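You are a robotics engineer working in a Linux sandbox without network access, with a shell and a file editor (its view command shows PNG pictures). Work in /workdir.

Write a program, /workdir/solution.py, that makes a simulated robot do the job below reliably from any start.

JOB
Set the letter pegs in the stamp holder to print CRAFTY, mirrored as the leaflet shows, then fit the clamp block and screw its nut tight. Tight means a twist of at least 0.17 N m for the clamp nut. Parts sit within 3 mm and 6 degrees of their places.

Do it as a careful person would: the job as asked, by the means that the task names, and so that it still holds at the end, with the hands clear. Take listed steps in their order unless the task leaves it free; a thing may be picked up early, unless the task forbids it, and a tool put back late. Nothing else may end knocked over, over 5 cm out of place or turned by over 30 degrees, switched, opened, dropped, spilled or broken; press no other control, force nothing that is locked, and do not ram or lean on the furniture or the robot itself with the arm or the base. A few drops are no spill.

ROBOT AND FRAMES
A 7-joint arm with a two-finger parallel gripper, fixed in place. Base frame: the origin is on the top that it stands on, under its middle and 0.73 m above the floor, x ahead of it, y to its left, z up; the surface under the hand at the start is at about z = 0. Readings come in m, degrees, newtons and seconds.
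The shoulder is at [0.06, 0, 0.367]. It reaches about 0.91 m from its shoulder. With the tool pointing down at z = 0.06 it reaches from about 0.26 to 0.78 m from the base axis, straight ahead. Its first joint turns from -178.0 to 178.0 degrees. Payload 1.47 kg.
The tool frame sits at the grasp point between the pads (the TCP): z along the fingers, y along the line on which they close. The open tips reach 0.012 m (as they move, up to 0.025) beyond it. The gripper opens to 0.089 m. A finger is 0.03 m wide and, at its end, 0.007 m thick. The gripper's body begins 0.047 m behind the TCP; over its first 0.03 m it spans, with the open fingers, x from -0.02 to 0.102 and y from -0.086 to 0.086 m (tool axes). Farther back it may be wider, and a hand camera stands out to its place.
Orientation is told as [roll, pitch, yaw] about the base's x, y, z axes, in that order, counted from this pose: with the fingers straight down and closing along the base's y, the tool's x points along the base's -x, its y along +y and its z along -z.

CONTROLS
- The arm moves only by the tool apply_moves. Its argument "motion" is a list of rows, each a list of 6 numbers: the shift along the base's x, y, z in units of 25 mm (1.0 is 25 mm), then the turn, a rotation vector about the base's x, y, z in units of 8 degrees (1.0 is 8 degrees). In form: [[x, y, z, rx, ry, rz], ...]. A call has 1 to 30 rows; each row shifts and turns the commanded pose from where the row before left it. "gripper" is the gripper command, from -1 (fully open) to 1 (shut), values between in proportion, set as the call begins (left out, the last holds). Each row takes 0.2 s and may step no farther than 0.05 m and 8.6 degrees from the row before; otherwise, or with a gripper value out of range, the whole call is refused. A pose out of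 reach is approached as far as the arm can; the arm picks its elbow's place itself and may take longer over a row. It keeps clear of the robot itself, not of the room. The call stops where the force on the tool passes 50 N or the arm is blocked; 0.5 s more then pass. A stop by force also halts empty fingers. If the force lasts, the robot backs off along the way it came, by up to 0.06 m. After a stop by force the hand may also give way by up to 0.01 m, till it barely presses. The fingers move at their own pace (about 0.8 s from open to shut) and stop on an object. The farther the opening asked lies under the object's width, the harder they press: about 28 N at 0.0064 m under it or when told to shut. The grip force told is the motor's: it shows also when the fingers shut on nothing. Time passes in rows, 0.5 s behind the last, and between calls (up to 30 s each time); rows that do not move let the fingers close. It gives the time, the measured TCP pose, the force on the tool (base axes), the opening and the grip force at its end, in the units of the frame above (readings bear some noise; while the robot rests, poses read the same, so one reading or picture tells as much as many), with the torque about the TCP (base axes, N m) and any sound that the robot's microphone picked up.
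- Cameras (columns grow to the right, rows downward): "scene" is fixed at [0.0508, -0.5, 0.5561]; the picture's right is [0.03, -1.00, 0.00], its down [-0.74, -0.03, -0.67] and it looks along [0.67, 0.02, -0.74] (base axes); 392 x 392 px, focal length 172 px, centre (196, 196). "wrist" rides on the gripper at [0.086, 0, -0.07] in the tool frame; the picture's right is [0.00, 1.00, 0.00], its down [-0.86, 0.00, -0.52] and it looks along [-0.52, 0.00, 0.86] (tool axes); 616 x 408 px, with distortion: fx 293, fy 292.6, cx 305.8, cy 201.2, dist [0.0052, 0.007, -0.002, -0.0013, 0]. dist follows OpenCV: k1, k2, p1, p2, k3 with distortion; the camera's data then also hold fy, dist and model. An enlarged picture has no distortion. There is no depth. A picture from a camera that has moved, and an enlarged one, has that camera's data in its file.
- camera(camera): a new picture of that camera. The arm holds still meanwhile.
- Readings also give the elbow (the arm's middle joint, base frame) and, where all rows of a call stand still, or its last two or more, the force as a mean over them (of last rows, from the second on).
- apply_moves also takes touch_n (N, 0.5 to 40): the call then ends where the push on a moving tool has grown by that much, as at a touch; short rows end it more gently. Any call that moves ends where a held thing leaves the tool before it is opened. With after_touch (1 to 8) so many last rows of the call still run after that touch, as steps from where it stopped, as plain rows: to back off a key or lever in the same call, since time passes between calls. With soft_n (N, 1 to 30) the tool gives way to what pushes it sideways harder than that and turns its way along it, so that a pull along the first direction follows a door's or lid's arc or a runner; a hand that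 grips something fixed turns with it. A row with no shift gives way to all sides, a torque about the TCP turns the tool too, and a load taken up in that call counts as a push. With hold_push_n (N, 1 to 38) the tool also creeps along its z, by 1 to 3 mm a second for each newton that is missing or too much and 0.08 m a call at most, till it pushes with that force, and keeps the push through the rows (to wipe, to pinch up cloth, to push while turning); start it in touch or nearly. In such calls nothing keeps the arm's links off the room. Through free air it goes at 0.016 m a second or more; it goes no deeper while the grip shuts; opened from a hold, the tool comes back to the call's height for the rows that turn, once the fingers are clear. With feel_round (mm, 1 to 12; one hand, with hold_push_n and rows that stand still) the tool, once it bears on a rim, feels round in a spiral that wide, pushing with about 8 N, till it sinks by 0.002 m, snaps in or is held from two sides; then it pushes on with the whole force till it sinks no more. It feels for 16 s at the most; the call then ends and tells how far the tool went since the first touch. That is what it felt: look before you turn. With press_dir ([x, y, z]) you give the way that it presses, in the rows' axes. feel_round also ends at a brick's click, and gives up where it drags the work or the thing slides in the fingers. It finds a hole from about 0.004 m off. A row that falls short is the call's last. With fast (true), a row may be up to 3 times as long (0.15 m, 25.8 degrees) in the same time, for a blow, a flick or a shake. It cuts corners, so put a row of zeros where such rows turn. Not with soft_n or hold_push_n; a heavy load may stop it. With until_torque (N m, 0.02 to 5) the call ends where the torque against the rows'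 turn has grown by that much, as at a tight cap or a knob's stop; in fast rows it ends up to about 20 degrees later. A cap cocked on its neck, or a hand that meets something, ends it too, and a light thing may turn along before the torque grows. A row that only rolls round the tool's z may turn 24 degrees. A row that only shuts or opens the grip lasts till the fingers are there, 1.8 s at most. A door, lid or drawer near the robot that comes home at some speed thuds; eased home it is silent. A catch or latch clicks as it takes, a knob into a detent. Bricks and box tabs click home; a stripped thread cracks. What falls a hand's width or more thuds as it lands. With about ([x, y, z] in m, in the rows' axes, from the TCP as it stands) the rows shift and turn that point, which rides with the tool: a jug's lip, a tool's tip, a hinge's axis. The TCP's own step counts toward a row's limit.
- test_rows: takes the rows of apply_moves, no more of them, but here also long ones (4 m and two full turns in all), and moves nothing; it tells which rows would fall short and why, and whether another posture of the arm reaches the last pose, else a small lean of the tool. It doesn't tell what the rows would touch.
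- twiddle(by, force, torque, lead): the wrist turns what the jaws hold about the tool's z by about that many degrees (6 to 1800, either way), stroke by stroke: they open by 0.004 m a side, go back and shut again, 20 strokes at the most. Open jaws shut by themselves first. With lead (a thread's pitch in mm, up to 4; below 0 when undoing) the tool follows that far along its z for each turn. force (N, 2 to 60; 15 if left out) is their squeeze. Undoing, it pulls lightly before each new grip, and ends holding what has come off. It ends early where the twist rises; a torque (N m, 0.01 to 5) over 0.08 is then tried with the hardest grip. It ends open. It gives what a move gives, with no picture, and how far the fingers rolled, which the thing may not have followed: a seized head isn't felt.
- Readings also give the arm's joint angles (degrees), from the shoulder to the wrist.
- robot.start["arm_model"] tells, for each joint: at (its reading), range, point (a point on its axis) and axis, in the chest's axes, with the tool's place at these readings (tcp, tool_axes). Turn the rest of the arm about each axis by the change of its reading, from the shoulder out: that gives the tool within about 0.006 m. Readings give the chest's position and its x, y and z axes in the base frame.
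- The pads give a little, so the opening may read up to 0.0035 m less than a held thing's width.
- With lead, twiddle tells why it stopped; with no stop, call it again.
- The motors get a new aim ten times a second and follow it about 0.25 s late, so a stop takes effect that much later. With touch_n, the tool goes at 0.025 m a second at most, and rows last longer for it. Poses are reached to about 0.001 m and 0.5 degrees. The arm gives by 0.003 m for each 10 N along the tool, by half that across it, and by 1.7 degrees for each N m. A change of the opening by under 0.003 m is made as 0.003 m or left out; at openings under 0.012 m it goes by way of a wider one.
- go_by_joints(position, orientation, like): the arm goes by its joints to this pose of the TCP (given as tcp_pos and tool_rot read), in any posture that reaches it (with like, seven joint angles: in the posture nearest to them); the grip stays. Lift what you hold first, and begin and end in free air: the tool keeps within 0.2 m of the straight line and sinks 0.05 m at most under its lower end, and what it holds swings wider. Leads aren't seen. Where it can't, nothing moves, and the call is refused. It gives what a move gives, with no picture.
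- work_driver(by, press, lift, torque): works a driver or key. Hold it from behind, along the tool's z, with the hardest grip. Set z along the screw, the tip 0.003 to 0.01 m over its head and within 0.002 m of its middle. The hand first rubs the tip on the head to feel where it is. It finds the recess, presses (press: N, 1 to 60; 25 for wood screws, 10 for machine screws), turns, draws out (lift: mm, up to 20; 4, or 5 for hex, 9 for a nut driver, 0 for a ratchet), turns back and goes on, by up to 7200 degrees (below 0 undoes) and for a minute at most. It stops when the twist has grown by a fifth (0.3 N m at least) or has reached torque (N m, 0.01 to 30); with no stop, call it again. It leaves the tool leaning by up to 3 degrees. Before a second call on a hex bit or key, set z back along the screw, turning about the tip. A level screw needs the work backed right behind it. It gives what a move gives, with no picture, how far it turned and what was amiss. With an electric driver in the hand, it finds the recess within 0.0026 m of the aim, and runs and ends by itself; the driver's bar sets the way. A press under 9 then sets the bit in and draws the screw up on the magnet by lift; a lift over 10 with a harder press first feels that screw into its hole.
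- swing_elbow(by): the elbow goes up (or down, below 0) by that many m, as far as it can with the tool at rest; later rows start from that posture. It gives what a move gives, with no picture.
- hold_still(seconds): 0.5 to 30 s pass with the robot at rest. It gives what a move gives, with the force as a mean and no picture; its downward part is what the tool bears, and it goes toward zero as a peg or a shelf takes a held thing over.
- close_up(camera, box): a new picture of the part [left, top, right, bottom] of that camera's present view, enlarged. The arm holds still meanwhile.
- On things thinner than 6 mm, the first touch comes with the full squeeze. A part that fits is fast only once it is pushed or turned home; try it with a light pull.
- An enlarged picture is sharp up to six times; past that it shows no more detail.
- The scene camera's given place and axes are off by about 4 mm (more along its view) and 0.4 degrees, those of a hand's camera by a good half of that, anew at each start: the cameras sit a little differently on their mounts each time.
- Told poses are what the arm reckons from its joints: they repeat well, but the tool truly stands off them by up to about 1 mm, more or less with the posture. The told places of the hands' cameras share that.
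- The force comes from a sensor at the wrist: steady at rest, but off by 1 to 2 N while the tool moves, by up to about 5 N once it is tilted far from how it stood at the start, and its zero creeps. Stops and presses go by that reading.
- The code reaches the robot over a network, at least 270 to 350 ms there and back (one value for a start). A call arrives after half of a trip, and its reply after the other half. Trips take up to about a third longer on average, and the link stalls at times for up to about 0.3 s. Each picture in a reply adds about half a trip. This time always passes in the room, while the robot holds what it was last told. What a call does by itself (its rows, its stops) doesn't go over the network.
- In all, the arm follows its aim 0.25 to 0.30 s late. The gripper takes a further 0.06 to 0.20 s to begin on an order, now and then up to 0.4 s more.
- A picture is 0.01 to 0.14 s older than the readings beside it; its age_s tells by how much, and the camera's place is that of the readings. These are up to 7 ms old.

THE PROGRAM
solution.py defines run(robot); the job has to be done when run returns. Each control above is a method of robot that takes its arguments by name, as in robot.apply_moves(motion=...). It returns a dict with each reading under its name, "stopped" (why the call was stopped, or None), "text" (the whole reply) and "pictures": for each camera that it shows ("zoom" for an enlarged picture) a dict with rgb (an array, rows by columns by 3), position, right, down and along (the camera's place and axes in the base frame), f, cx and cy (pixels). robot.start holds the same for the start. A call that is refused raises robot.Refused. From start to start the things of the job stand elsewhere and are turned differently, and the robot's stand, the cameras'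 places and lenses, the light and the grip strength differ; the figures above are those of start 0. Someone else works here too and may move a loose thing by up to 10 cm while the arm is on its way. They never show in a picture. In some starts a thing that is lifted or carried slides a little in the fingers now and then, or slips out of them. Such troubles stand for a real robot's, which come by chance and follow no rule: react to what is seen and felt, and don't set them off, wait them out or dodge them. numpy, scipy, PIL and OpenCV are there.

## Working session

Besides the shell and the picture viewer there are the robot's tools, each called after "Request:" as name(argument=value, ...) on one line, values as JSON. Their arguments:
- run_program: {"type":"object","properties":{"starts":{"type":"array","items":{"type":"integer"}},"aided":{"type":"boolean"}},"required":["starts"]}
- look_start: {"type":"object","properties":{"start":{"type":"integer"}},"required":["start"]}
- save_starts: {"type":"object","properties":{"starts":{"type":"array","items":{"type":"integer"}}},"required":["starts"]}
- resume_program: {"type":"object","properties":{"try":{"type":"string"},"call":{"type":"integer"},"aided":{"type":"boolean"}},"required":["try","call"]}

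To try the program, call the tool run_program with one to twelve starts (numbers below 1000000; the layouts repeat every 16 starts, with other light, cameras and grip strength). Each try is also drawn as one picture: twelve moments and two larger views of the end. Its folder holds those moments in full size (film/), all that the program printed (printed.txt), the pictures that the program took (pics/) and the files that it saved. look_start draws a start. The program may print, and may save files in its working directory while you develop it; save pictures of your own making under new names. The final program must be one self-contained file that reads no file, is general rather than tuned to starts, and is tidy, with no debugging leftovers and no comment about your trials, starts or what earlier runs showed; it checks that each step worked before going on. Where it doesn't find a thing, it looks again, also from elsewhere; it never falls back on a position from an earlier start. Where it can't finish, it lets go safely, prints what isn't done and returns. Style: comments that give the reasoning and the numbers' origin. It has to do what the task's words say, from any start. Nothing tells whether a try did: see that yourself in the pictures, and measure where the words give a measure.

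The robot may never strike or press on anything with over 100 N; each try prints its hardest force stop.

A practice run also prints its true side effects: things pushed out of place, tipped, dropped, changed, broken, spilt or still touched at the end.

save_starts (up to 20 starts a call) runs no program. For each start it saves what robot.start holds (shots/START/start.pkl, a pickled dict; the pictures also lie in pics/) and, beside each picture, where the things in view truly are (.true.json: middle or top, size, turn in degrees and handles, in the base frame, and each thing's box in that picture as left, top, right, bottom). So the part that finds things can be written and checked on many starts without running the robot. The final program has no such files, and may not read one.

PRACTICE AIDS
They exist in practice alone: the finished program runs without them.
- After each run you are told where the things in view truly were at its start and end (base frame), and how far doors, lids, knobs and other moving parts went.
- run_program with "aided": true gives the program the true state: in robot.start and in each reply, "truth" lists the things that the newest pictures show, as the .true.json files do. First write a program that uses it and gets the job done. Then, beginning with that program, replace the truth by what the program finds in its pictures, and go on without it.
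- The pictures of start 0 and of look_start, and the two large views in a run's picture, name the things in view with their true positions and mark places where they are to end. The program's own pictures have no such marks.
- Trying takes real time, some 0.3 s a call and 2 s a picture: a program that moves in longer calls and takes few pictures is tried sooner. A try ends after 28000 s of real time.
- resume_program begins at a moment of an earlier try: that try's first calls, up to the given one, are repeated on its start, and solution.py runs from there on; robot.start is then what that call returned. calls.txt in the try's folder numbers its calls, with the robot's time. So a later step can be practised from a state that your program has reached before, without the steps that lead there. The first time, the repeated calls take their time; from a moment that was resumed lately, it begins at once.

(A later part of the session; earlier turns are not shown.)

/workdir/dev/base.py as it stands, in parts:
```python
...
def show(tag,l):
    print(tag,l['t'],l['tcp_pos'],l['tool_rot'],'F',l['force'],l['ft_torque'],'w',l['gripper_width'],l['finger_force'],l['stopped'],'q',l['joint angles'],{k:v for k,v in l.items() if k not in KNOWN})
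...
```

```bash
cd /workdir && ls -la . src dev data
```

```text
.:
total 52
drwxr-xr-x  9 agent agent  4096 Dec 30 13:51 .
drwxr-xr-x 22 root  root   4096 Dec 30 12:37 ..
drwxr-xr-x  2 agent agent  4096 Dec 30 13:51 data
drwxr-xr-x  2 agent agent  4096 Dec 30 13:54 dev
drwxr-xr-x  2 agent agent  4096 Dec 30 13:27 pics
drwxr-xr-x 24 agent agent  4096 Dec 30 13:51 runs
drwxr-xr-x 26 agent agent  4096 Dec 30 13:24 shots
-rw-r--r--  1 agent agent 11510 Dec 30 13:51 solution.py
drwxr-xr-x  2 agent agent  4096 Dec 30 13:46 src
drwxr-xr-x  3 agent agent  4096 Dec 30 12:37 start0

data:
total 292296
drwxr-xr-x 2 agent agent     4096 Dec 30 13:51 .
drwxr-xr-x 9 agent agent     4096 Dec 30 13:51 ..
-rw-r--r-- 1 agent agent 18705531 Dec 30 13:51 0.pkl
-rw-r--r-- 1 agent agent 18705531 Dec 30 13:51 1.pkl
-rw-r--r-- 1 agent agent 18705626 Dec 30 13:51 10.pkl
-rw-r--r-- 1 agent agent 18705550 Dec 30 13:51 11.pkl
-rw-r--r-- 1 agent agent 18705531 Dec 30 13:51 12.pkl
-rw-r--r-- 1 agent agent 18705626 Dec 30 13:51 13.pkl
-rw-r--r-- 1 agent agent 18705531 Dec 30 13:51 14.pkl
-rw-r--r-- 1 agent agent 18705550 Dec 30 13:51 15.pkl
-rw-r--r-- 1 agent agent 18705512 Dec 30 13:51 2.pkl
-rw-r--r-- 1 agent agent 18705531 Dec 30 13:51 3.pkl
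-rw-r--r-- 1 agent agent 18705569 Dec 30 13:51 4.pkl
-rw-r--r-- 1 agent agent 18705531 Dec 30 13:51 5.pkl
-rw-r--r-- 1 agent agent 18705531 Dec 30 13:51 6.pkl
-rw-r--r-- 1 agent agent 18705569 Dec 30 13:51 7.pkl
-rw-r--r-- 1 agent agent 18705531 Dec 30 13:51 8.pkl
-rw-r--r-- 1 agent agent 18705550 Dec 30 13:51 9.pkl

dev:
total 48
drwxr-xr-x 2 agent agent 4096 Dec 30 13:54 .
drwxr-xr-x 9 agent agent 4096 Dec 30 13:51 ..
-rw-r--r-- 1 agent agent 2503 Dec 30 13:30 base.py
-rw-r--r-- 1 agent agent 1337 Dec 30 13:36 bp.py
-rw-r--r-- 1 agent agent  584 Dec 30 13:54 cleat.py
-rw-r--r-- 1 agent agent 3805 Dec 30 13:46 collect.py
-rw-r--r-- 1 agent agent 1947 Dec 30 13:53 colstat.py
-rw-r--r-- 1 agent agent  490 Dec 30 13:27 mont.py
-rw-r--r-- 1 agent agent  886 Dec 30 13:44 plate.py
-rw-r--r-- 1 agent agent  816 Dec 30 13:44 plate2.py
-rw-r--r-- 1 agent agent 1938 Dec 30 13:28 tri.py
-rw-r--r-- 1 agent agent 2370 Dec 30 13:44 tri2.py

src:
total 24
drwxr-xr-x 2 agent agent 4096 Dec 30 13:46 .
drwxr-xr-x 9 agent agent 4096 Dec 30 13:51 ..
-rw-r--r-- 1 agent agent 2160 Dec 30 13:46 10_geometry.py
-rw-r--r-- 1 agent agent 8871 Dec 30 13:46 40_arm.py
```

```bash
cd /workdir && cat src/10_geometry.py src/40_arm.py
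```

```text
import itertools

import cv2
import numpy as np
from scipy.optimize import least_squares
from scipy.spatial.transform import Rotation

# ---------------------------------------------------------------- geometry
# Poses are 4 x 4 matrices, lengths are in m and angles in degrees.

EX, EY, UP = np.eye(3)
FINGERS_DOWN = np.diag([-1.0, 1.0, -1.0])   # the tool's axes at tool_rot = 0


def pose(position=(0, 0, 0), axes=None):
    result = np.eye(4)
    result[:3, 3] = position
    if axes is not None:
        result[:3, :3] = axes
    return result


def turn(axis, degrees):
    return Rotation.from_rotvec(np.multiply(axis, degrees), degrees=True).as_matrix()


def flat_pose(x, y, z, yaw):
    return pose((x, y, z), turn(UP, yaw))


def shifted(frame, shift):
    return pose(shift) @ frame


def carry(frame, points):
    """Points given in a frame, told in that frame's parent."""
    return np.asarray(points, float) @ frame[:3, :3].T + frame[:3, 3]


def within(frame, points):
    """Points of the parent, told in the frame."""
    return (np.asarray(points, float) - frame[:3, 3]) @ frame[:3, :3]


def unit(vector):
    return vector / np.maximum(np.linalg.norm(vector, axis=-1, keepdims=True), 1e-12)


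def wrap(degrees):
    return (degrees + 180) % 360 - 180


def heading(vector):
    return np.degrees(np.arctan2(vector[..., 1], vector[..., 0]))


def angle(a, b):
    return np.degrees(np.arccos(np.clip(np.sum(unit(a) * unit(b), -1), -1, 1)))


def swing(a, b):
    """The shortest rotation that takes direction a to direction b."""
    return turn(unit(np.cross(a, b)), angle(a, b))


def turn_between(a, b):
    return Rotation.from_matrix(b[:3, :3] @ a[:3, :3].T).as_rotvec(degrees=True)


def gap(a, b):
    return np.linalg.norm(a[:3, 3] - b[:3, 3])


def box_corners(half):
    return np.array(list(itertools.product((-1, 1), repeat=3))) * half


def box_distance(frame, half, points):
    outside = np.abs(within(frame, points)) - half
    return np.linalg.norm(np.maximum(outside, 0), axis=-1) + np.minimum(outside.max(-1), 0)


class Trouble(Exception):
    """A step did not work; whoever asked for it looks again and decides."""


# ---------------------------------------------------------------- the arm

FULL_OPENING = 0.0888
CAMERA = pose((0.086, 0, -0.0708),
              np.array([[0, 1, 0], [-0.855, 0, -0.5186], [-0.5186, 0, 0.855]]).T)


def tip_reach(opening):
    """How far the tips lie beyond the TCP: they ride on 55 mm links, which
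    gives the 12 mm when open and the 25 mm at most of the data sheet."""
    return np.sqrt(0.055 ** 2 - (opening / 2 - 0.0089) ** 2) - 0.030


def hand_balls(opening):
    """The hand as balls (x, y, z, radius) in the tool frame. The fingers are
    true to size; the body, whose shape is known less well, has 5 mm to spare."""
    tip, balls = tip_reach(opening), []
    for side in (-1, 1):
        pad = side * opening / 2
        balls += [(x, pad + side * 0.0035, tip - back, 0.0035)
                  for x in np.linspace(-0.0125, 0.0125, 5) for back in (0.0035, 0.010, 0.017)]
        balls += [(x, pad + side * 0.007, tip - back, 0.0065)
                  for x in (-0.009, 0, 0.009) for back in (0.026, 0.036)]
        balls += [(x, pad + side * 0.012, tip - 0.051, 0.013) for x in (-0.005, 0.005)]
        balls += [(0, side * (0.04 + opening / 4), -0.062, 0.024), (0, side * 0.02, -0.072, 0.026),
                  (0, side * 0.025, -0.115, 0.043), (0.087, side * 0.008, -0.080, 0.032)]
    balls += [(0.05, 0, -0.10, 0.025), (0, 0, -0.16, 0.05), (0, 0, -0.2, 0.05), (0, 0, -0.247, 0.06)]
    return np.array(balls)


class Chain:
    """The arm's kinematics, for many poses at once."""

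    def __init__(self, start):
        model = start["arm_model"]
        chest = pose(start["chest position"], np.transpose(start["chest axes"]))
        self.zero = np.radians(model["at"])
        self.limits = np.radians(model["range"])
        self.points = carry(chest, model["point"])
        self.axes = unit(np.array(model["axis"]) @ chest[:3, :3].T)
        self.tool = chest @ pose(model["tcp"], np.transpose(model["tool_axes"]))

    def forward(self, joints):
        axes, shift = np.eye(3)[None], np.zeros((len(joints), 3))
        points, directions = [], []
        for k in range(7):
            points.append(axes @ self.points[k] + shift)
            directions.append(axes @ self.axes[k] + 0 * shift)
            step = Rotation.from_rotvec(np.outer(joints[:, k] - self.zero[k], self.axes[k]))
            axes = axes @ step.as_matrix()
            shift = points[-1] - axes @ self.points[k]
        return (axes @ self.tool[:3, 3] + shift, axes @ self.tool[:3, :3],
                np.stack(points, 1), np.stack(directions, 1))

    def solve(self, tools):
        """Elbow-up joint angles, whether they reach each pose with some
        margin, and the places of the elbow and the wrist."""
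        tools = np.asarray(tools)
        place, axes = tools[:, :3, 3], tools[:, :3, :3]
        joints = np.tile(np.radians([0, 30, 0, 105, 0, 45, 0.0]), (len(tools), 1))
        joints[:, 0] = np.radians(heading(place - 0.2 * axes[:, :, 2]))
        level = unit(np.cross(axes[:, :, 1] * (1, 1, 0), -UP))
        joints[:, 6] = np.radians(wrap(np.degrees(joints[:, 0]) - heading(level)))
        for count in range(24):
            at, at_axes, points, directions = self.forward(joints)
            twist = Rotation.from_matrix(axes @ at_axes.transpose(0, 2, 1)).as_rotvec()
            error = np.hstack([place - at, 0.3 * twist])
            jacobian = np.concatenate([np.cross(directions, at[:, None] - points),
                                       0.3 * directions], 2).transpose(0, 2, 1)
            # The spare freedom keeps the upper arm and the forearm little twisted.
            wish = -joints * (0, 0, 0.3, 0, 0.1, 0, 0) * (count < 18)
            damped = jacobian @ jacobian.transpose(0, 2, 1) + 3e-4 * np.eye(6)
            pull = np.linalg.solve(damped, error[..., None] - jacobian @ wish[..., None])
            step = wish + (jacobian.transpose(0, 2, 1) @ pull)[..., 0]
            joints = joints + step / np.maximum(1, np.abs(step).max(1, keepdims=True) / 0.4)
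        joints[:, 6] = np.radians(wrap(np.degrees(joints[:, 6])))
        room = np.degrees(np.minimum(joints - self.limits[:, 0], self.limits[:, 1] - joints))
        # The arm is straight at an elbow angle of about 23 degrees.
        good = ((np.linalg.norm(error, axis=1) < 0.001) & (room > (8, 5, 8, 2, 8, 5, 8)).all(1)
                & (joints[:, 3] > np.radians(42)))
        return np.degrees(joints), good, points[:, 3], points[:, 5]


def polar(tool, last_joint):
    """A tool pose as radius, bearing, height, spin and tilt. Moving evenly in
    these numbers keeps the hand away from the base and turns the wrist the way
    round that its last joint allows."""
    bearing = heading(tool[:3, 3])
    axes = turn(UP, -bearing) @ tool[:3, :3]
    tilt = swing(-UP, axes[:, 2])
    spin = -heading(tilt.T @ axes[:, 0])
    return np.r_[np.hypot(*tool[:2, 3]), bearing, tool[2, 3], last_joint + wrap(spin - last_joint),
                 Rotation.from_matrix(tilt).as_rotvec(degrees=True)]


def from_polar(numbers):
    radius, bearing, height, spin = numbers[:4]
    axes = turn(numbers[4:], 1) @ turn(UP, 180 - spin) @ FINGERS_DOWN
    return flat_pose(0, 0, 0, bearing) @ pose((radius, 0, height), axes)


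def line(start, end, step=0.045):
    """Poses from start (left out) to end, one for each row."""
    twist = turn_between(start, end)
    count = int(max(1, np.ceil(gap(start, end) / step), np.ceil(np.linalg.norm(twist) / 8)))
    return [pose(start[:3, 3] + t * (end[:3, 3] - start[:3, 3]), turn(twist, t) @ start[:3, :3])
            for t in np.arange(1, count + 1) / count]


def arc(start, end):
    """Poses between two sets of polar numbers, one for each row."""
    count = 1
    while True:
        path = [from_polar(start + t * (end - start)) for t in np.linspace(0, 1, count + 1)]
        worst = max(max(gap(a, b) / 0.045, np.linalg.norm(turn_between(a, b)) / 8.3)
                    for a, b in zip(path, path[1:]))
        if worst <= 1:
            return path[1:]
        count = max(count + 1, int(count * worst))


class Arm:
    """The robot's controls, in terms of poses."""

    def __init__(self, robot):
        self.robot = robot
        self.state = robot.start
        self.chain = Chain(robot.start)
        self.mount = np.eye(4)      # the hand camera's true pose in its told frame

    @property
    def tool(self):
        axes = Rotation.from_euler("xyz", self.state["tool_rot"], degrees=True).as_matrix()
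        return pose(self.state["tcp_pos"], axes @ FINGERS_DOWN)

    @property
    def opening(self):
        return self.state["gripper_width"]

    @property
    def force(self):
        return np.array(self.state.get("mean force", self.state["force"]))

    def rows(self, path):
        return [[*((b[:3, 3] - a[:3, 3]) / 0.025), *(turn_between(a, b) / 8)]
                for a, b in zip([self.tool] + path, path)]

    def follow(self, path, **options):
        """Runs the poses as rows; tells whether all of them ran. Two still rows
        at the end let the arm, which lags by 0.3 s, arrive."""
        rows = self.rows(path) + [[0] * 6] * 2
        for first in range(0, len(rows), 30):
            self.state = self.robot.apply_moves(motion=rows[first:first + 30], **options)
            if self.state["stopped"] or any("out of reach" in key for key in self.state):
                return False
        return True

    def move(self, goal, step=0.045, **options):
        return self.follow(line(self.tool, goal, step), **options)

    def shift(self, shift, step=0.045, **options):
        return self.move(shifted(self.tool, shift), step, **options)

    def can_follow(self, path):
        rows = self.rows(path[int(len(path) > 30) * (len(path) + 1) % 2::1 + (len(path) > 30)])
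        return "would fall short" not in self.robot.test_rows(motion=rows[:30])

    def open_to(self, opening):
        command = float(np.clip(1 - 2 * opening / FULL_OPENING, -1, 1))
        self.state = self.robot.apply_moves(motion=[[0] * 6], gripper=command)

    def enlarge(self, box):
        reply = self.robot.close_up(camera="wrist", box=[int(edge) for edge in box])
        return Picture(reply["pictures"]["zoom"], self.mount, self.tool, self.opening)

    def picture_of(self, point, radius):
        """An enlarged picture of a ball about the point."""
        whole = self.robot_camera
        x, y, depth = within(self.tool @ CAMERA, point)
        depth = max(depth, 0.03)
        # Past six times an enlargement shows no more detail.
        half = np.clip(whole["f"] * radius / depth, 34, 200) * np.array([1.5, 1])
        size = np.array(whole["rgb"].shape[1::-1])
        middle = np.clip([whole["cx"] + whole["f"] * x / depth, whole["cy"] + whole["f"] * y / depth],
                         half, size - half)
        return self.enlarge([*(middle - half), *(middle + half)])
```

```bash
cd /workdir && cat dev/collect.py; cat dev/mont.py; cat solution.py | head -100
```

```text
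import pickle
class Picture:
    def __init__(s,d,mount,tool,opening): s.d=dict(d,tool=tool,opening=opening)
def viewposes(P,dist,spins,pitches,rolls=(0,),off=15):
    ray=CAMERA[:3,:3]@np.array([0,-np.sin(np.radians(off)),np.cos(np.radians(off))]); out=[]
    for y in spins:
        for p in pitches:
            for r in rolls:
                R=turn(UP,y)@turn(EY,p)@turn(EX,r)@FINGERS_DOWN
                out.append((pose(P-R@(CAMERA[:3,3]+dist*ray),R),abs(p-pitches[0])+abs(r)))
    return out
def run(robot):
    arm=Arm(robot); arm.robot_camera=robot.start['pictures']['wrist']; T={}; pics=[]
    class Spy:
        def __getattr__(s,n):
            def f(**k):
                r=getattr(robot,n)(**k)
                for t in r.get('truth') or []: T[t['name']]=t
                return r
            return f
    arm.robot=Spy()
    for t in robot.start['truth']: T[t['name']]=t
    h=T.get('stamp holder') or dict(centre=[0.205,0.33,0],yaw=0)
    H=flat_pose(h['centre'][0],h['centre'][1],0,h['yaw']); hy=h['yaw']
    boxes=[(H@pose((0,0.168,0),turn(EX,-30))@pose((0.1,0.1,0.15)),np.array([0.45,0.1,0.17])),(H@pose((0,0,0.03)),np.array([0.45,0.2,0.03])),(pose((0,0.043,0.05)),np.array([.14,.17,.05])),(pose((-.11,.175,0.5)),np.array([.04,.04,.5]))]
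    def clear(tools):
        b=hand_balls(0.08); tools=np.array(tools); pts=np.einsum('nij,mj->nmi',tools[:,:3,:3],b[:,:3])+tools[:,None,:3,3]
        return np.min([(box_distance(f,hf,pts)-b[:,3]).min(1) for f,hf in boxes],0)
    def goto(c,tag):
        tools=[t for t,_ in c]; q,good,_,_=arm.chain.solve(tools); cl=clear(tools)
        cost=np.array([k for _,k in c])*3+np.abs(q[:,6]-arm.state['joint angles'][6])*0.3
        for i in np.argsort(cost):
            if not good[i] or cl[i]<0: continue
            a=polar(arm.tool,arm.state['joint angles'][6]); b=polar(tools[i],q[i,6])
            for hh in (0,0.18,0.26):
                a2=a.copy();b2=b.copy();a2[2]=max(a[2],hh);b2[2]=max(b[2],hh)
                path=arc(a,a2)+arc(a2,b2)+arc(b2,b)
                if clear(path).min()>=min(0,clear([arm.tool])[0]): break
            else: continue
            path=[p for p,o in zip(path,[arm.tool]+path) if gap(p,o)>1e-5 or np.abs(turn_between(o,p)).max()>1e-3] or [tools[i]]
            if not arm.can_follow(path): print(tag,'cannot',np.round(b,2),q[i].round()); continue
            ok=arm.follow(path)
            if not ok or gap(arm.tool,tools[i])>0.002: print(tag,'short',gap(arm.tool,tools[i]),arm.state['text'][:300])
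            return True
        print(tag,'NONE')
    def keep(tag,p): pics.append(dict(p.d,tag=tag))
    goto(viewposes(carry(H,(0,0,0)),0.41,(hy+90,hy-90),(0,10,-10)),'over'); keep('over',arm.enlarge([0,0,616,408]))
    for x,y in ((-.19,-.08),(-.19,.08),(.19,.08),(.19,-.08)):
        if goto(viewposes(carry(H,(x,y,0)),0.33,(hy+90,hy-90),(10,0,-10,20,-20),(0,15,-15)),'survey'):
            keep('survey',arm.enlarge([0,0,330,260])); keep('survey',arm.enlarge([286,0,616,260]))
    for yaw,p in ((hy+90,15),(hy+180,-25),(hy-90,-5),(hy,15),(hy+180,5)):
        if goto(viewposes(carry(H,(0,0,0.035)),0.19,(yaw,yaw+20,yaw-20),(p,)),'holder'): keep('holder',arm.picture_of(carry(H,(0,0,0.035)),0.075))
    arm.open_to(0.04); rng=np.random.default_rng(int(abs(arm.tool[0,3])*1e4))
    for n in sorted([n for n in T if 'peg' in n or 'clamp' in n],key=lambda n:within(H,T[n]['centre'])[0]):
        P=np.array(T[n]['centre'])
        if goto(viewposes(P,0.19,T[n]['yaw']+np.arange(4)*90,(0,-15,15,-30,30),(0,20,-20),off=2),n): keep(n,arm.picture_of(P,0.045))
    for n in ('sample on an easel','stamp leaflet'):
        if n in T: print(n,T[n]['size'],within(H,T[n]['centre']).round(3),wrap(T[n]['yaw']-hy))
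    pickle.dump(dict(pics=pics,truth=T,scene=robot.start['pictures']['scene']),open('data.pkl','wb'))
import sys
from PIL import Image, ImageDraw
out=sys.argv[1]; cols=int(sys.argv[2]); sc=float(sys.argv[3]); fs=sys.argv[4:]
w,h=int(616*sc),int(411*sc)
W=Image.new('RGB',(w*cols,h*((len(fs)+cols-1)//cols)))
for i,f in enumerate(fs):
    im=Image.open(f).convert('RGB'); k=min(w/im.width,h/im.height); im=im.resize((int(im.width*k),int(im.height*k)),Image.LANCZOS)
    ImageDraw.Draw(im).text((3,3),f.split('/')[-1][:-4],fill=(255,255,0))
    W.paste(im,((i%cols)*w,(i//cols)*h))
W.save(out)
import itertools

import cv2
import numpy as np
from scipy.optimize import least_squares
from scipy.spatial.transform import Rotation

# ---------------------------------------------------------------- geometry
# Poses are 4 x 4 matrices, lengths are in m and angles in degrees.

EX, EY, UP = np.eye(3)
FINGERS_DOWN = np.diag([-1.0, 1.0, -1.0])   # the tool's axes at tool_rot = 0


def pose(position=(0, 0, 0), axes=None):
    result = np.eye(4)
    result[:3, 3] = position
    if axes is not None:
        result[:3, :3] = axes
    return result


def turn(axis, degrees):
    return Rotation.from_rotvec(np.multiply(axis, degrees), degrees=True).as_matrix()


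def flat_pose(x, y, z, yaw):
    return pose((x, y, z), turn(UP, yaw))


def shifted(frame, shift):
    return pose(shift) @ frame


def carry(frame, points):
    """Points given in a frame, told in that frame's parent."""
    return np.asarray(points, float) @ frame[:3, :3].T + frame[:3, 3]


def within(frame, points):
    """Points of the parent, told in the frame."""
    return (np.asarray(points, float) - frame[:3, 3]) @ frame[:3, :3]


def unit(vector):
    return vector / np.maximum(np.linalg.norm(vector, axis=-1, keepdims=True), 1e-12)


def wrap(degrees):
    return (degrees + 180) % 360 - 180


def heading(vector):
    return np.degrees(np.arctan2(vector[..., 1], vector[..., 0]))


def angle(a, b):
    return np.degrees(np.arccos(np.clip(np.sum(unit(a) * unit(b), -1), -1, 1)))


def swing(a, b):
    """The shortest rotation that takes direction a to direction b."""
    return turn(unit(np.cross(a, b)), angle(a, b))


def turn_between(a, b):
    return Rotation.from_matrix(b[:3, :3] @ a[:3, :3].T).as_rotvec(degrees=True)


def gap(a, b):
    return np.linalg.norm(a[:3, 3] - b[:3, 3])


def box_corners(half):
    return np.array(list(itertools.product((-1, 1), repeat=3))) * half


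def box_distance(frame, half, points):
    outside = np.abs(within(frame, points)) - half
    return np.linalg.norm(np.maximum(outside, 0), axis=-1) + np.minimum(outside.max(-1), 0)


class Trouble(Exception):
    """A step did not work; whoever asked for it looks again and decides."""


# ---------------------------------------------------------------- the arm

FULL_OPENING = 0.0888
CAMERA = pose((0.086, 0, -0.0708),
              np.array([[0, 1, 0], [-0.855, 0, -0.5186], [-0.5186, 0, 0.855]]).T)


def tip_reach(opening):
    """How far the tips lie beyond the TCP: they ride on 55 mm links, which
    gives the 12 mm when open and the 25 mm at most of the data sheet."""
    return np.sqrt(0.055 ** 2 - (opening / 2 - 0.0089) ** 2) - 0.030


def hand_balls(opening):
```

```bash
cd /workdir && cat > dev/show.py <<'EOF'
import sys,pickle,cv2,numpy as np
n=sys.argv[1]; tags=sys.argv[2].split(','); cols=int(sys.argv[3]); sc=float(sys.argv[4])
d=pickle.load(open(f'data/{n}.pkl','rb'))
ims=[p['rgb'] for p in d['pics'] if any(t in p['tag'] for t in tags)]
if 'scene' in tags: ims.insert(0,d['scene']['rgb'])
print([ (i.shape) for i in ims][:3], [ (p['tag'],round(p['f'])) for p in d['pics']])
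w,h=int(616*sc),int(411*sc)
W=np.zeros((h*((len(ims)+cols-1)//cols),w*cols,3),np.uint8)
for i,im in enumerate(ims):
    k=min(w/im.shape[1],h/im.shape[0]); im=cv2.resize(im,(int(im.shape[1]*k),int(im.shape[0]*k)),interpolation=cv2.INTER_AREA)
    W[(i//cols)*h:(i//cols)*h+im.shape[0],(i%cols)*w:(i%cols)*w+im.shape[1]]=im
cv2.imwrite('pics/show.png',W[...,::-1])
EOF
python3 dev/show.py 7 scene,over,survey,holder 4 0.7
```

```text
[(392, 392, 3), (411, 616, 3), (411, 616, 3)] [('over', 296), ('survey', 465), ('survey', 465), ('survey', 465), ('survey', 465), ('survey', 465), ('survey', 465), ('survey', 465), ('survey', 465), ('holder', 507), ('holder', 503), ('holder', 504), ('holder', 504), ('holder', 504), ('purple letter peg', 868), ('blue letter peg', 864), ('clamp nut', 868), ('white letter peg', 864), ('pink letter peg', 868), ('green letter peg', 865), ('red letter peg', 865), ('clamp block', 864), ('yellow letter peg', 865), ('orange letter peg', 864)]
```

View /workdir/pics/show.png

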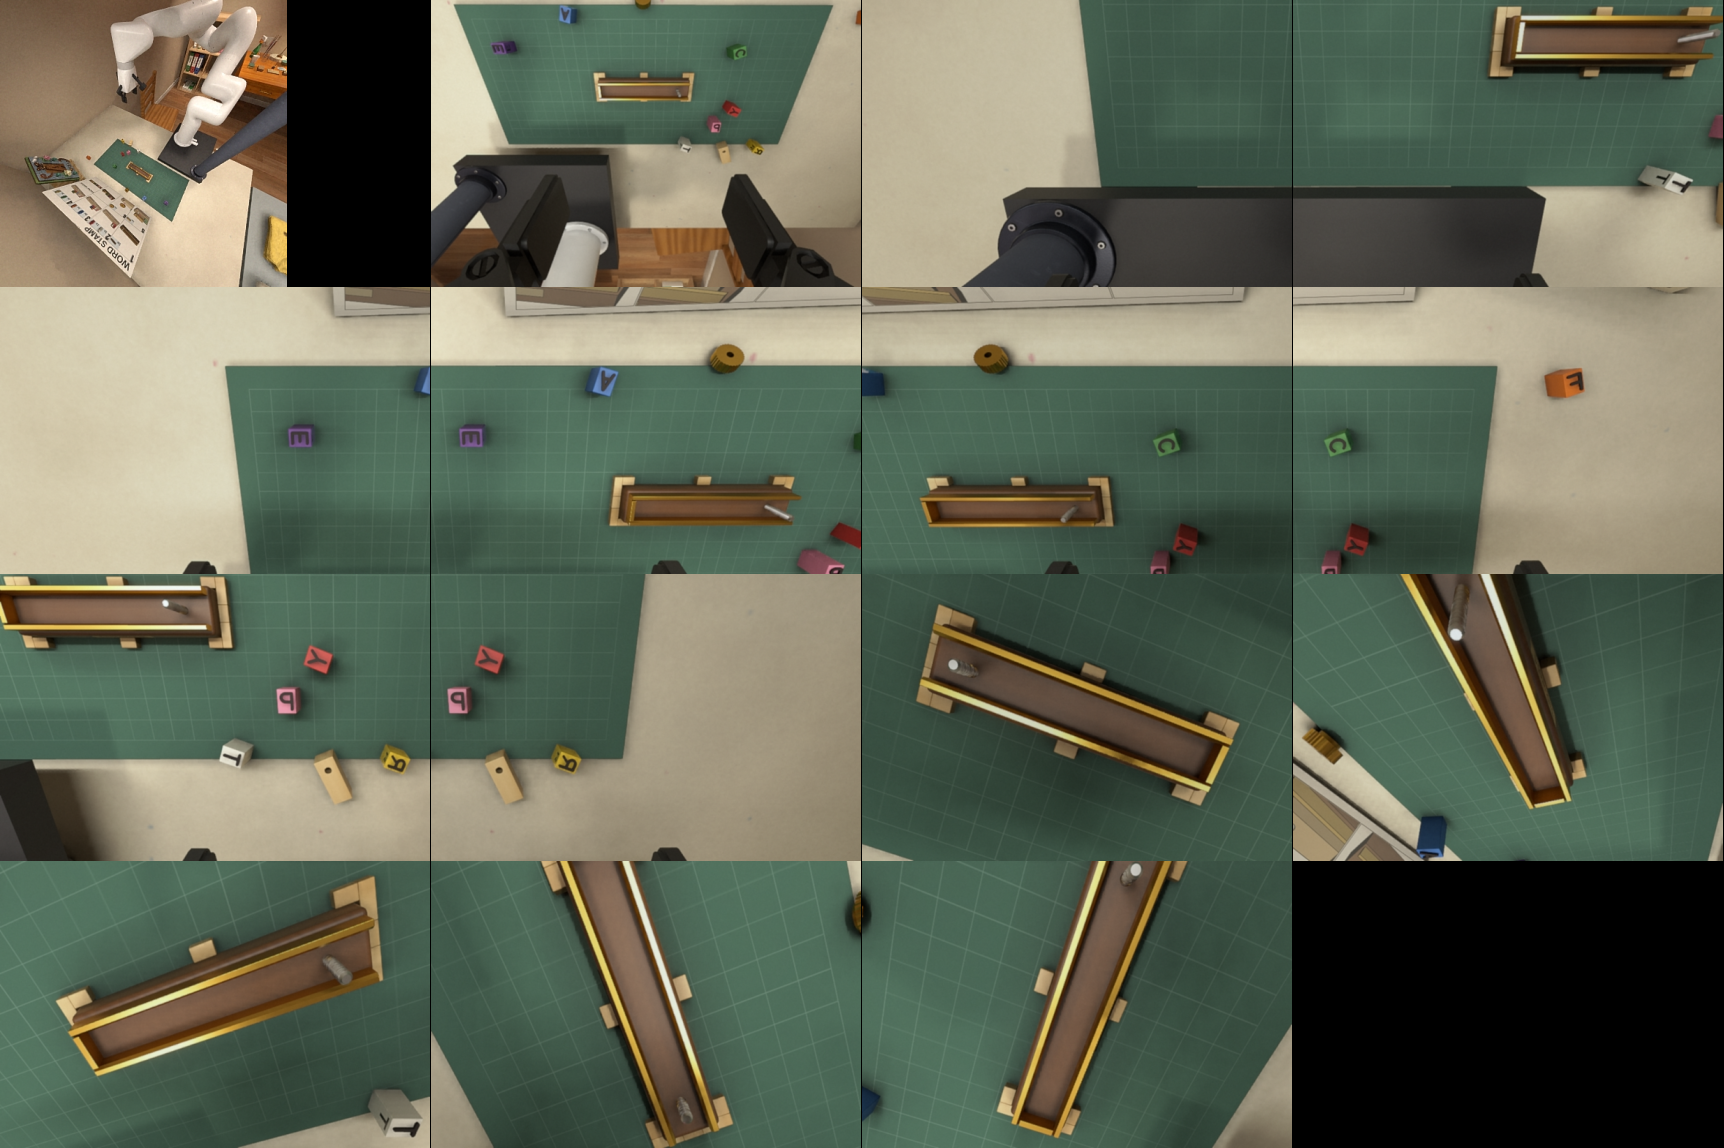

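```bash
cd /workdir && python3 dev/show.py 7 peg,clamp 5 0.55 && cp pics/show.png pics/show_a.png && python3 dev/show.py 12 peg,clamp 5 0.55 >/dev/null && python3 -c "
import cv2,numpy as np
cv2.imwrite('/workdir/pics/show.png',np.vstack([cv2.imread('/workdir/pics/show_a.png'),cv2.imread('/workdir/pics/show.png')]))"; python3 -c "
import pickle
d=pickle.load(open('/workdir/data/7.pkl','rb'))
for k,v in d['truth'].items(): print(k,v)
print({k:v for k,v in d['pics'][0].items() if k!='rgb'})
"
```

```text
[(411, 616, 3), (411, 616, 3), (411, 616, 3)] [('over', 296), ('survey', 465), ('survey', 465), ('survey', 465), ('survey', 465), ('survey', 465), ('survey', 465), ('survey', 465), ('survey', 465), ('holder', 507), ('holder', 503), ('holder', 504), ('holder', 504), ('holder', 504), ('purple letter peg', 868), ('blue letter peg', 864), ('clamp nut', 868), ('white letter peg', 864), ('pink letter peg', 868), ('green letter peg', 865), ('red letter peg', 865), ('clamp block', 864), ('yellow letter peg', 865), ('orange letter peg', 864)]
red letter peg {'name': 'red letter peg', 'centre': [0.373, 0.293, 0.024], 'size': [0.016, 0.02, 0.036], 'yaw': 69.0, 'tilt': 0, 'foot_top_z': [0.006, 0.042]}
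orange letter peg {'name': 'orange letter peg', 'centre': [0.562, 0.445, 0.018], 'size': [0.016, 0.02, 0.036], 'yaw': 20.0, 'tilt': 0, 'foot_top_z': [0.0, 0.036]}
yellow letter peg {'name': 'yellow letter peg', 'centre': [0.443, 0.205, 0.024], 'size': [0.016, 0.02, 0.036], 'yaw': -110.0, 'tilt': 0, 'foot_top_z': [0.006, 0.042]}
green letter peg {'name': 'green letter peg', 'centre': [0.359, 0.394, 0.024], 'size': [0.016, 0.02, 0.036], 'yaw': 109.0, 'tilt': 0, 'foot_top_z': [0.006, 0.042]}
clamp block {'name': 'clamp block', 'centre': [0.384, 0.183, 0.014], 'size': [0.05, 0.02, 0.02], 'yaw': 113.0, 'tilt': 8, 'foot_top_z': [0.0, 0.027]}
clamp nut {'name': 'clamp nut', 'centre': [0.203, 0.464, 0.01], 'size': [0.025, 0.025, 0.012], 'yaw': -170.0, 'tilt': 41, 'foot_top_z': [-0.004, 0.025]}
pink letter peg {'name': 'pink letter peg', 'centre': [0.345, 0.26, 0.024], 'size': [0.016, 0.02, 0.036], 'yaw': 0.0, 'tilt': 0, 'foot_top_z': [0.006, 0.042]}
stamp holder {'name': 'stamp holder', 'centre': [0.205, 0.33, 0.033], 'size': [0.164, 0.036, 0.053], 'yaw': 0.0, 'tilt': 0, 'foot_top_z': [0.006, 0.059]}
stamp project board {'name': 'stamp project board', 'centre': [0.205, 0.33, 0.007], 'size': [0.6, 0.26, 0.014], 'yaw': 0.0, 'tilt': 0, 'foot_top_z': [0.0, 0.014]}
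stamp leaflet {'name': 'stamp leaflet', 'centre': [0.213, 0.602, 0.133], 'size': [0.42, 0.193, 0.265], 'yaw': 2.0, 'tilt': 0, 'foot_top_z': [0.0, 0.265]}
purple letter peg {'name': 'purple letter peg', 'centre': [-0.025, 0.4, 0.024], 'size': [0.016, 0.02, 0.036], 'yaw': 90.0, 'tilt': 0, 'foot_top_z': [0.006, 0.042]}
white letter peg {'name': 'white letter peg', 'centre': [0.292, 0.211, 0.024], 'size': [0.016, 0.02, 0.036], 'yaw': -111.0, 'tilt': 0, 'foot_top_z': [0.006, 0.042]}
blue letter peg {'name': 'blue letter peg', 'centre': [0.089, 0.446, 0.024], 'size': [0.016, 0.02, 0.036], 'yaw': 165.0, 'tilt': 0, 'foot_top_z': [0.006, 0.042]}
sample on an easel {'name': 'sample on an easel', 'centre': [0.577, 0.61, 0.119], 'size': [0.18, 0.15, 0.237], 'yaw': -12.0, 'tilt': 0, 'foot_top_z': [0.0, 0.237]}
{'position': array([0.2052, 0.445 , 0.3936]), 'right': array([ 1.0e+00,  7.0e-04, -1.5e-03]), 'down': array([ 0.0014, -0.8554,  0.518 ]), 'along': array([-0.0009, -0.518 , -0.8554]), 'f': 295.7, 'cx': 304.6, 'cy': 201.6, 'age_s': 0.049, 'tool': array([[-2.22044605e-16,  9.99998477e-01, -1.74532837e-03,
         2.04900000e-01],
       [ 9.99998477e-01, -3.04617110e-06, -1.74532571e-03,
         3.58500000e-01],
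       [-1.74532837e-03, -1.74532571e-03, -9.99996954e-01,
         3.22500000e-01],
       [ 0.00000000e+00,  0.00000000e+00,  0.00000000e+00,
         1.00000000e+00]]), 'opening': 0.0887, 'tag': 'over'}
```

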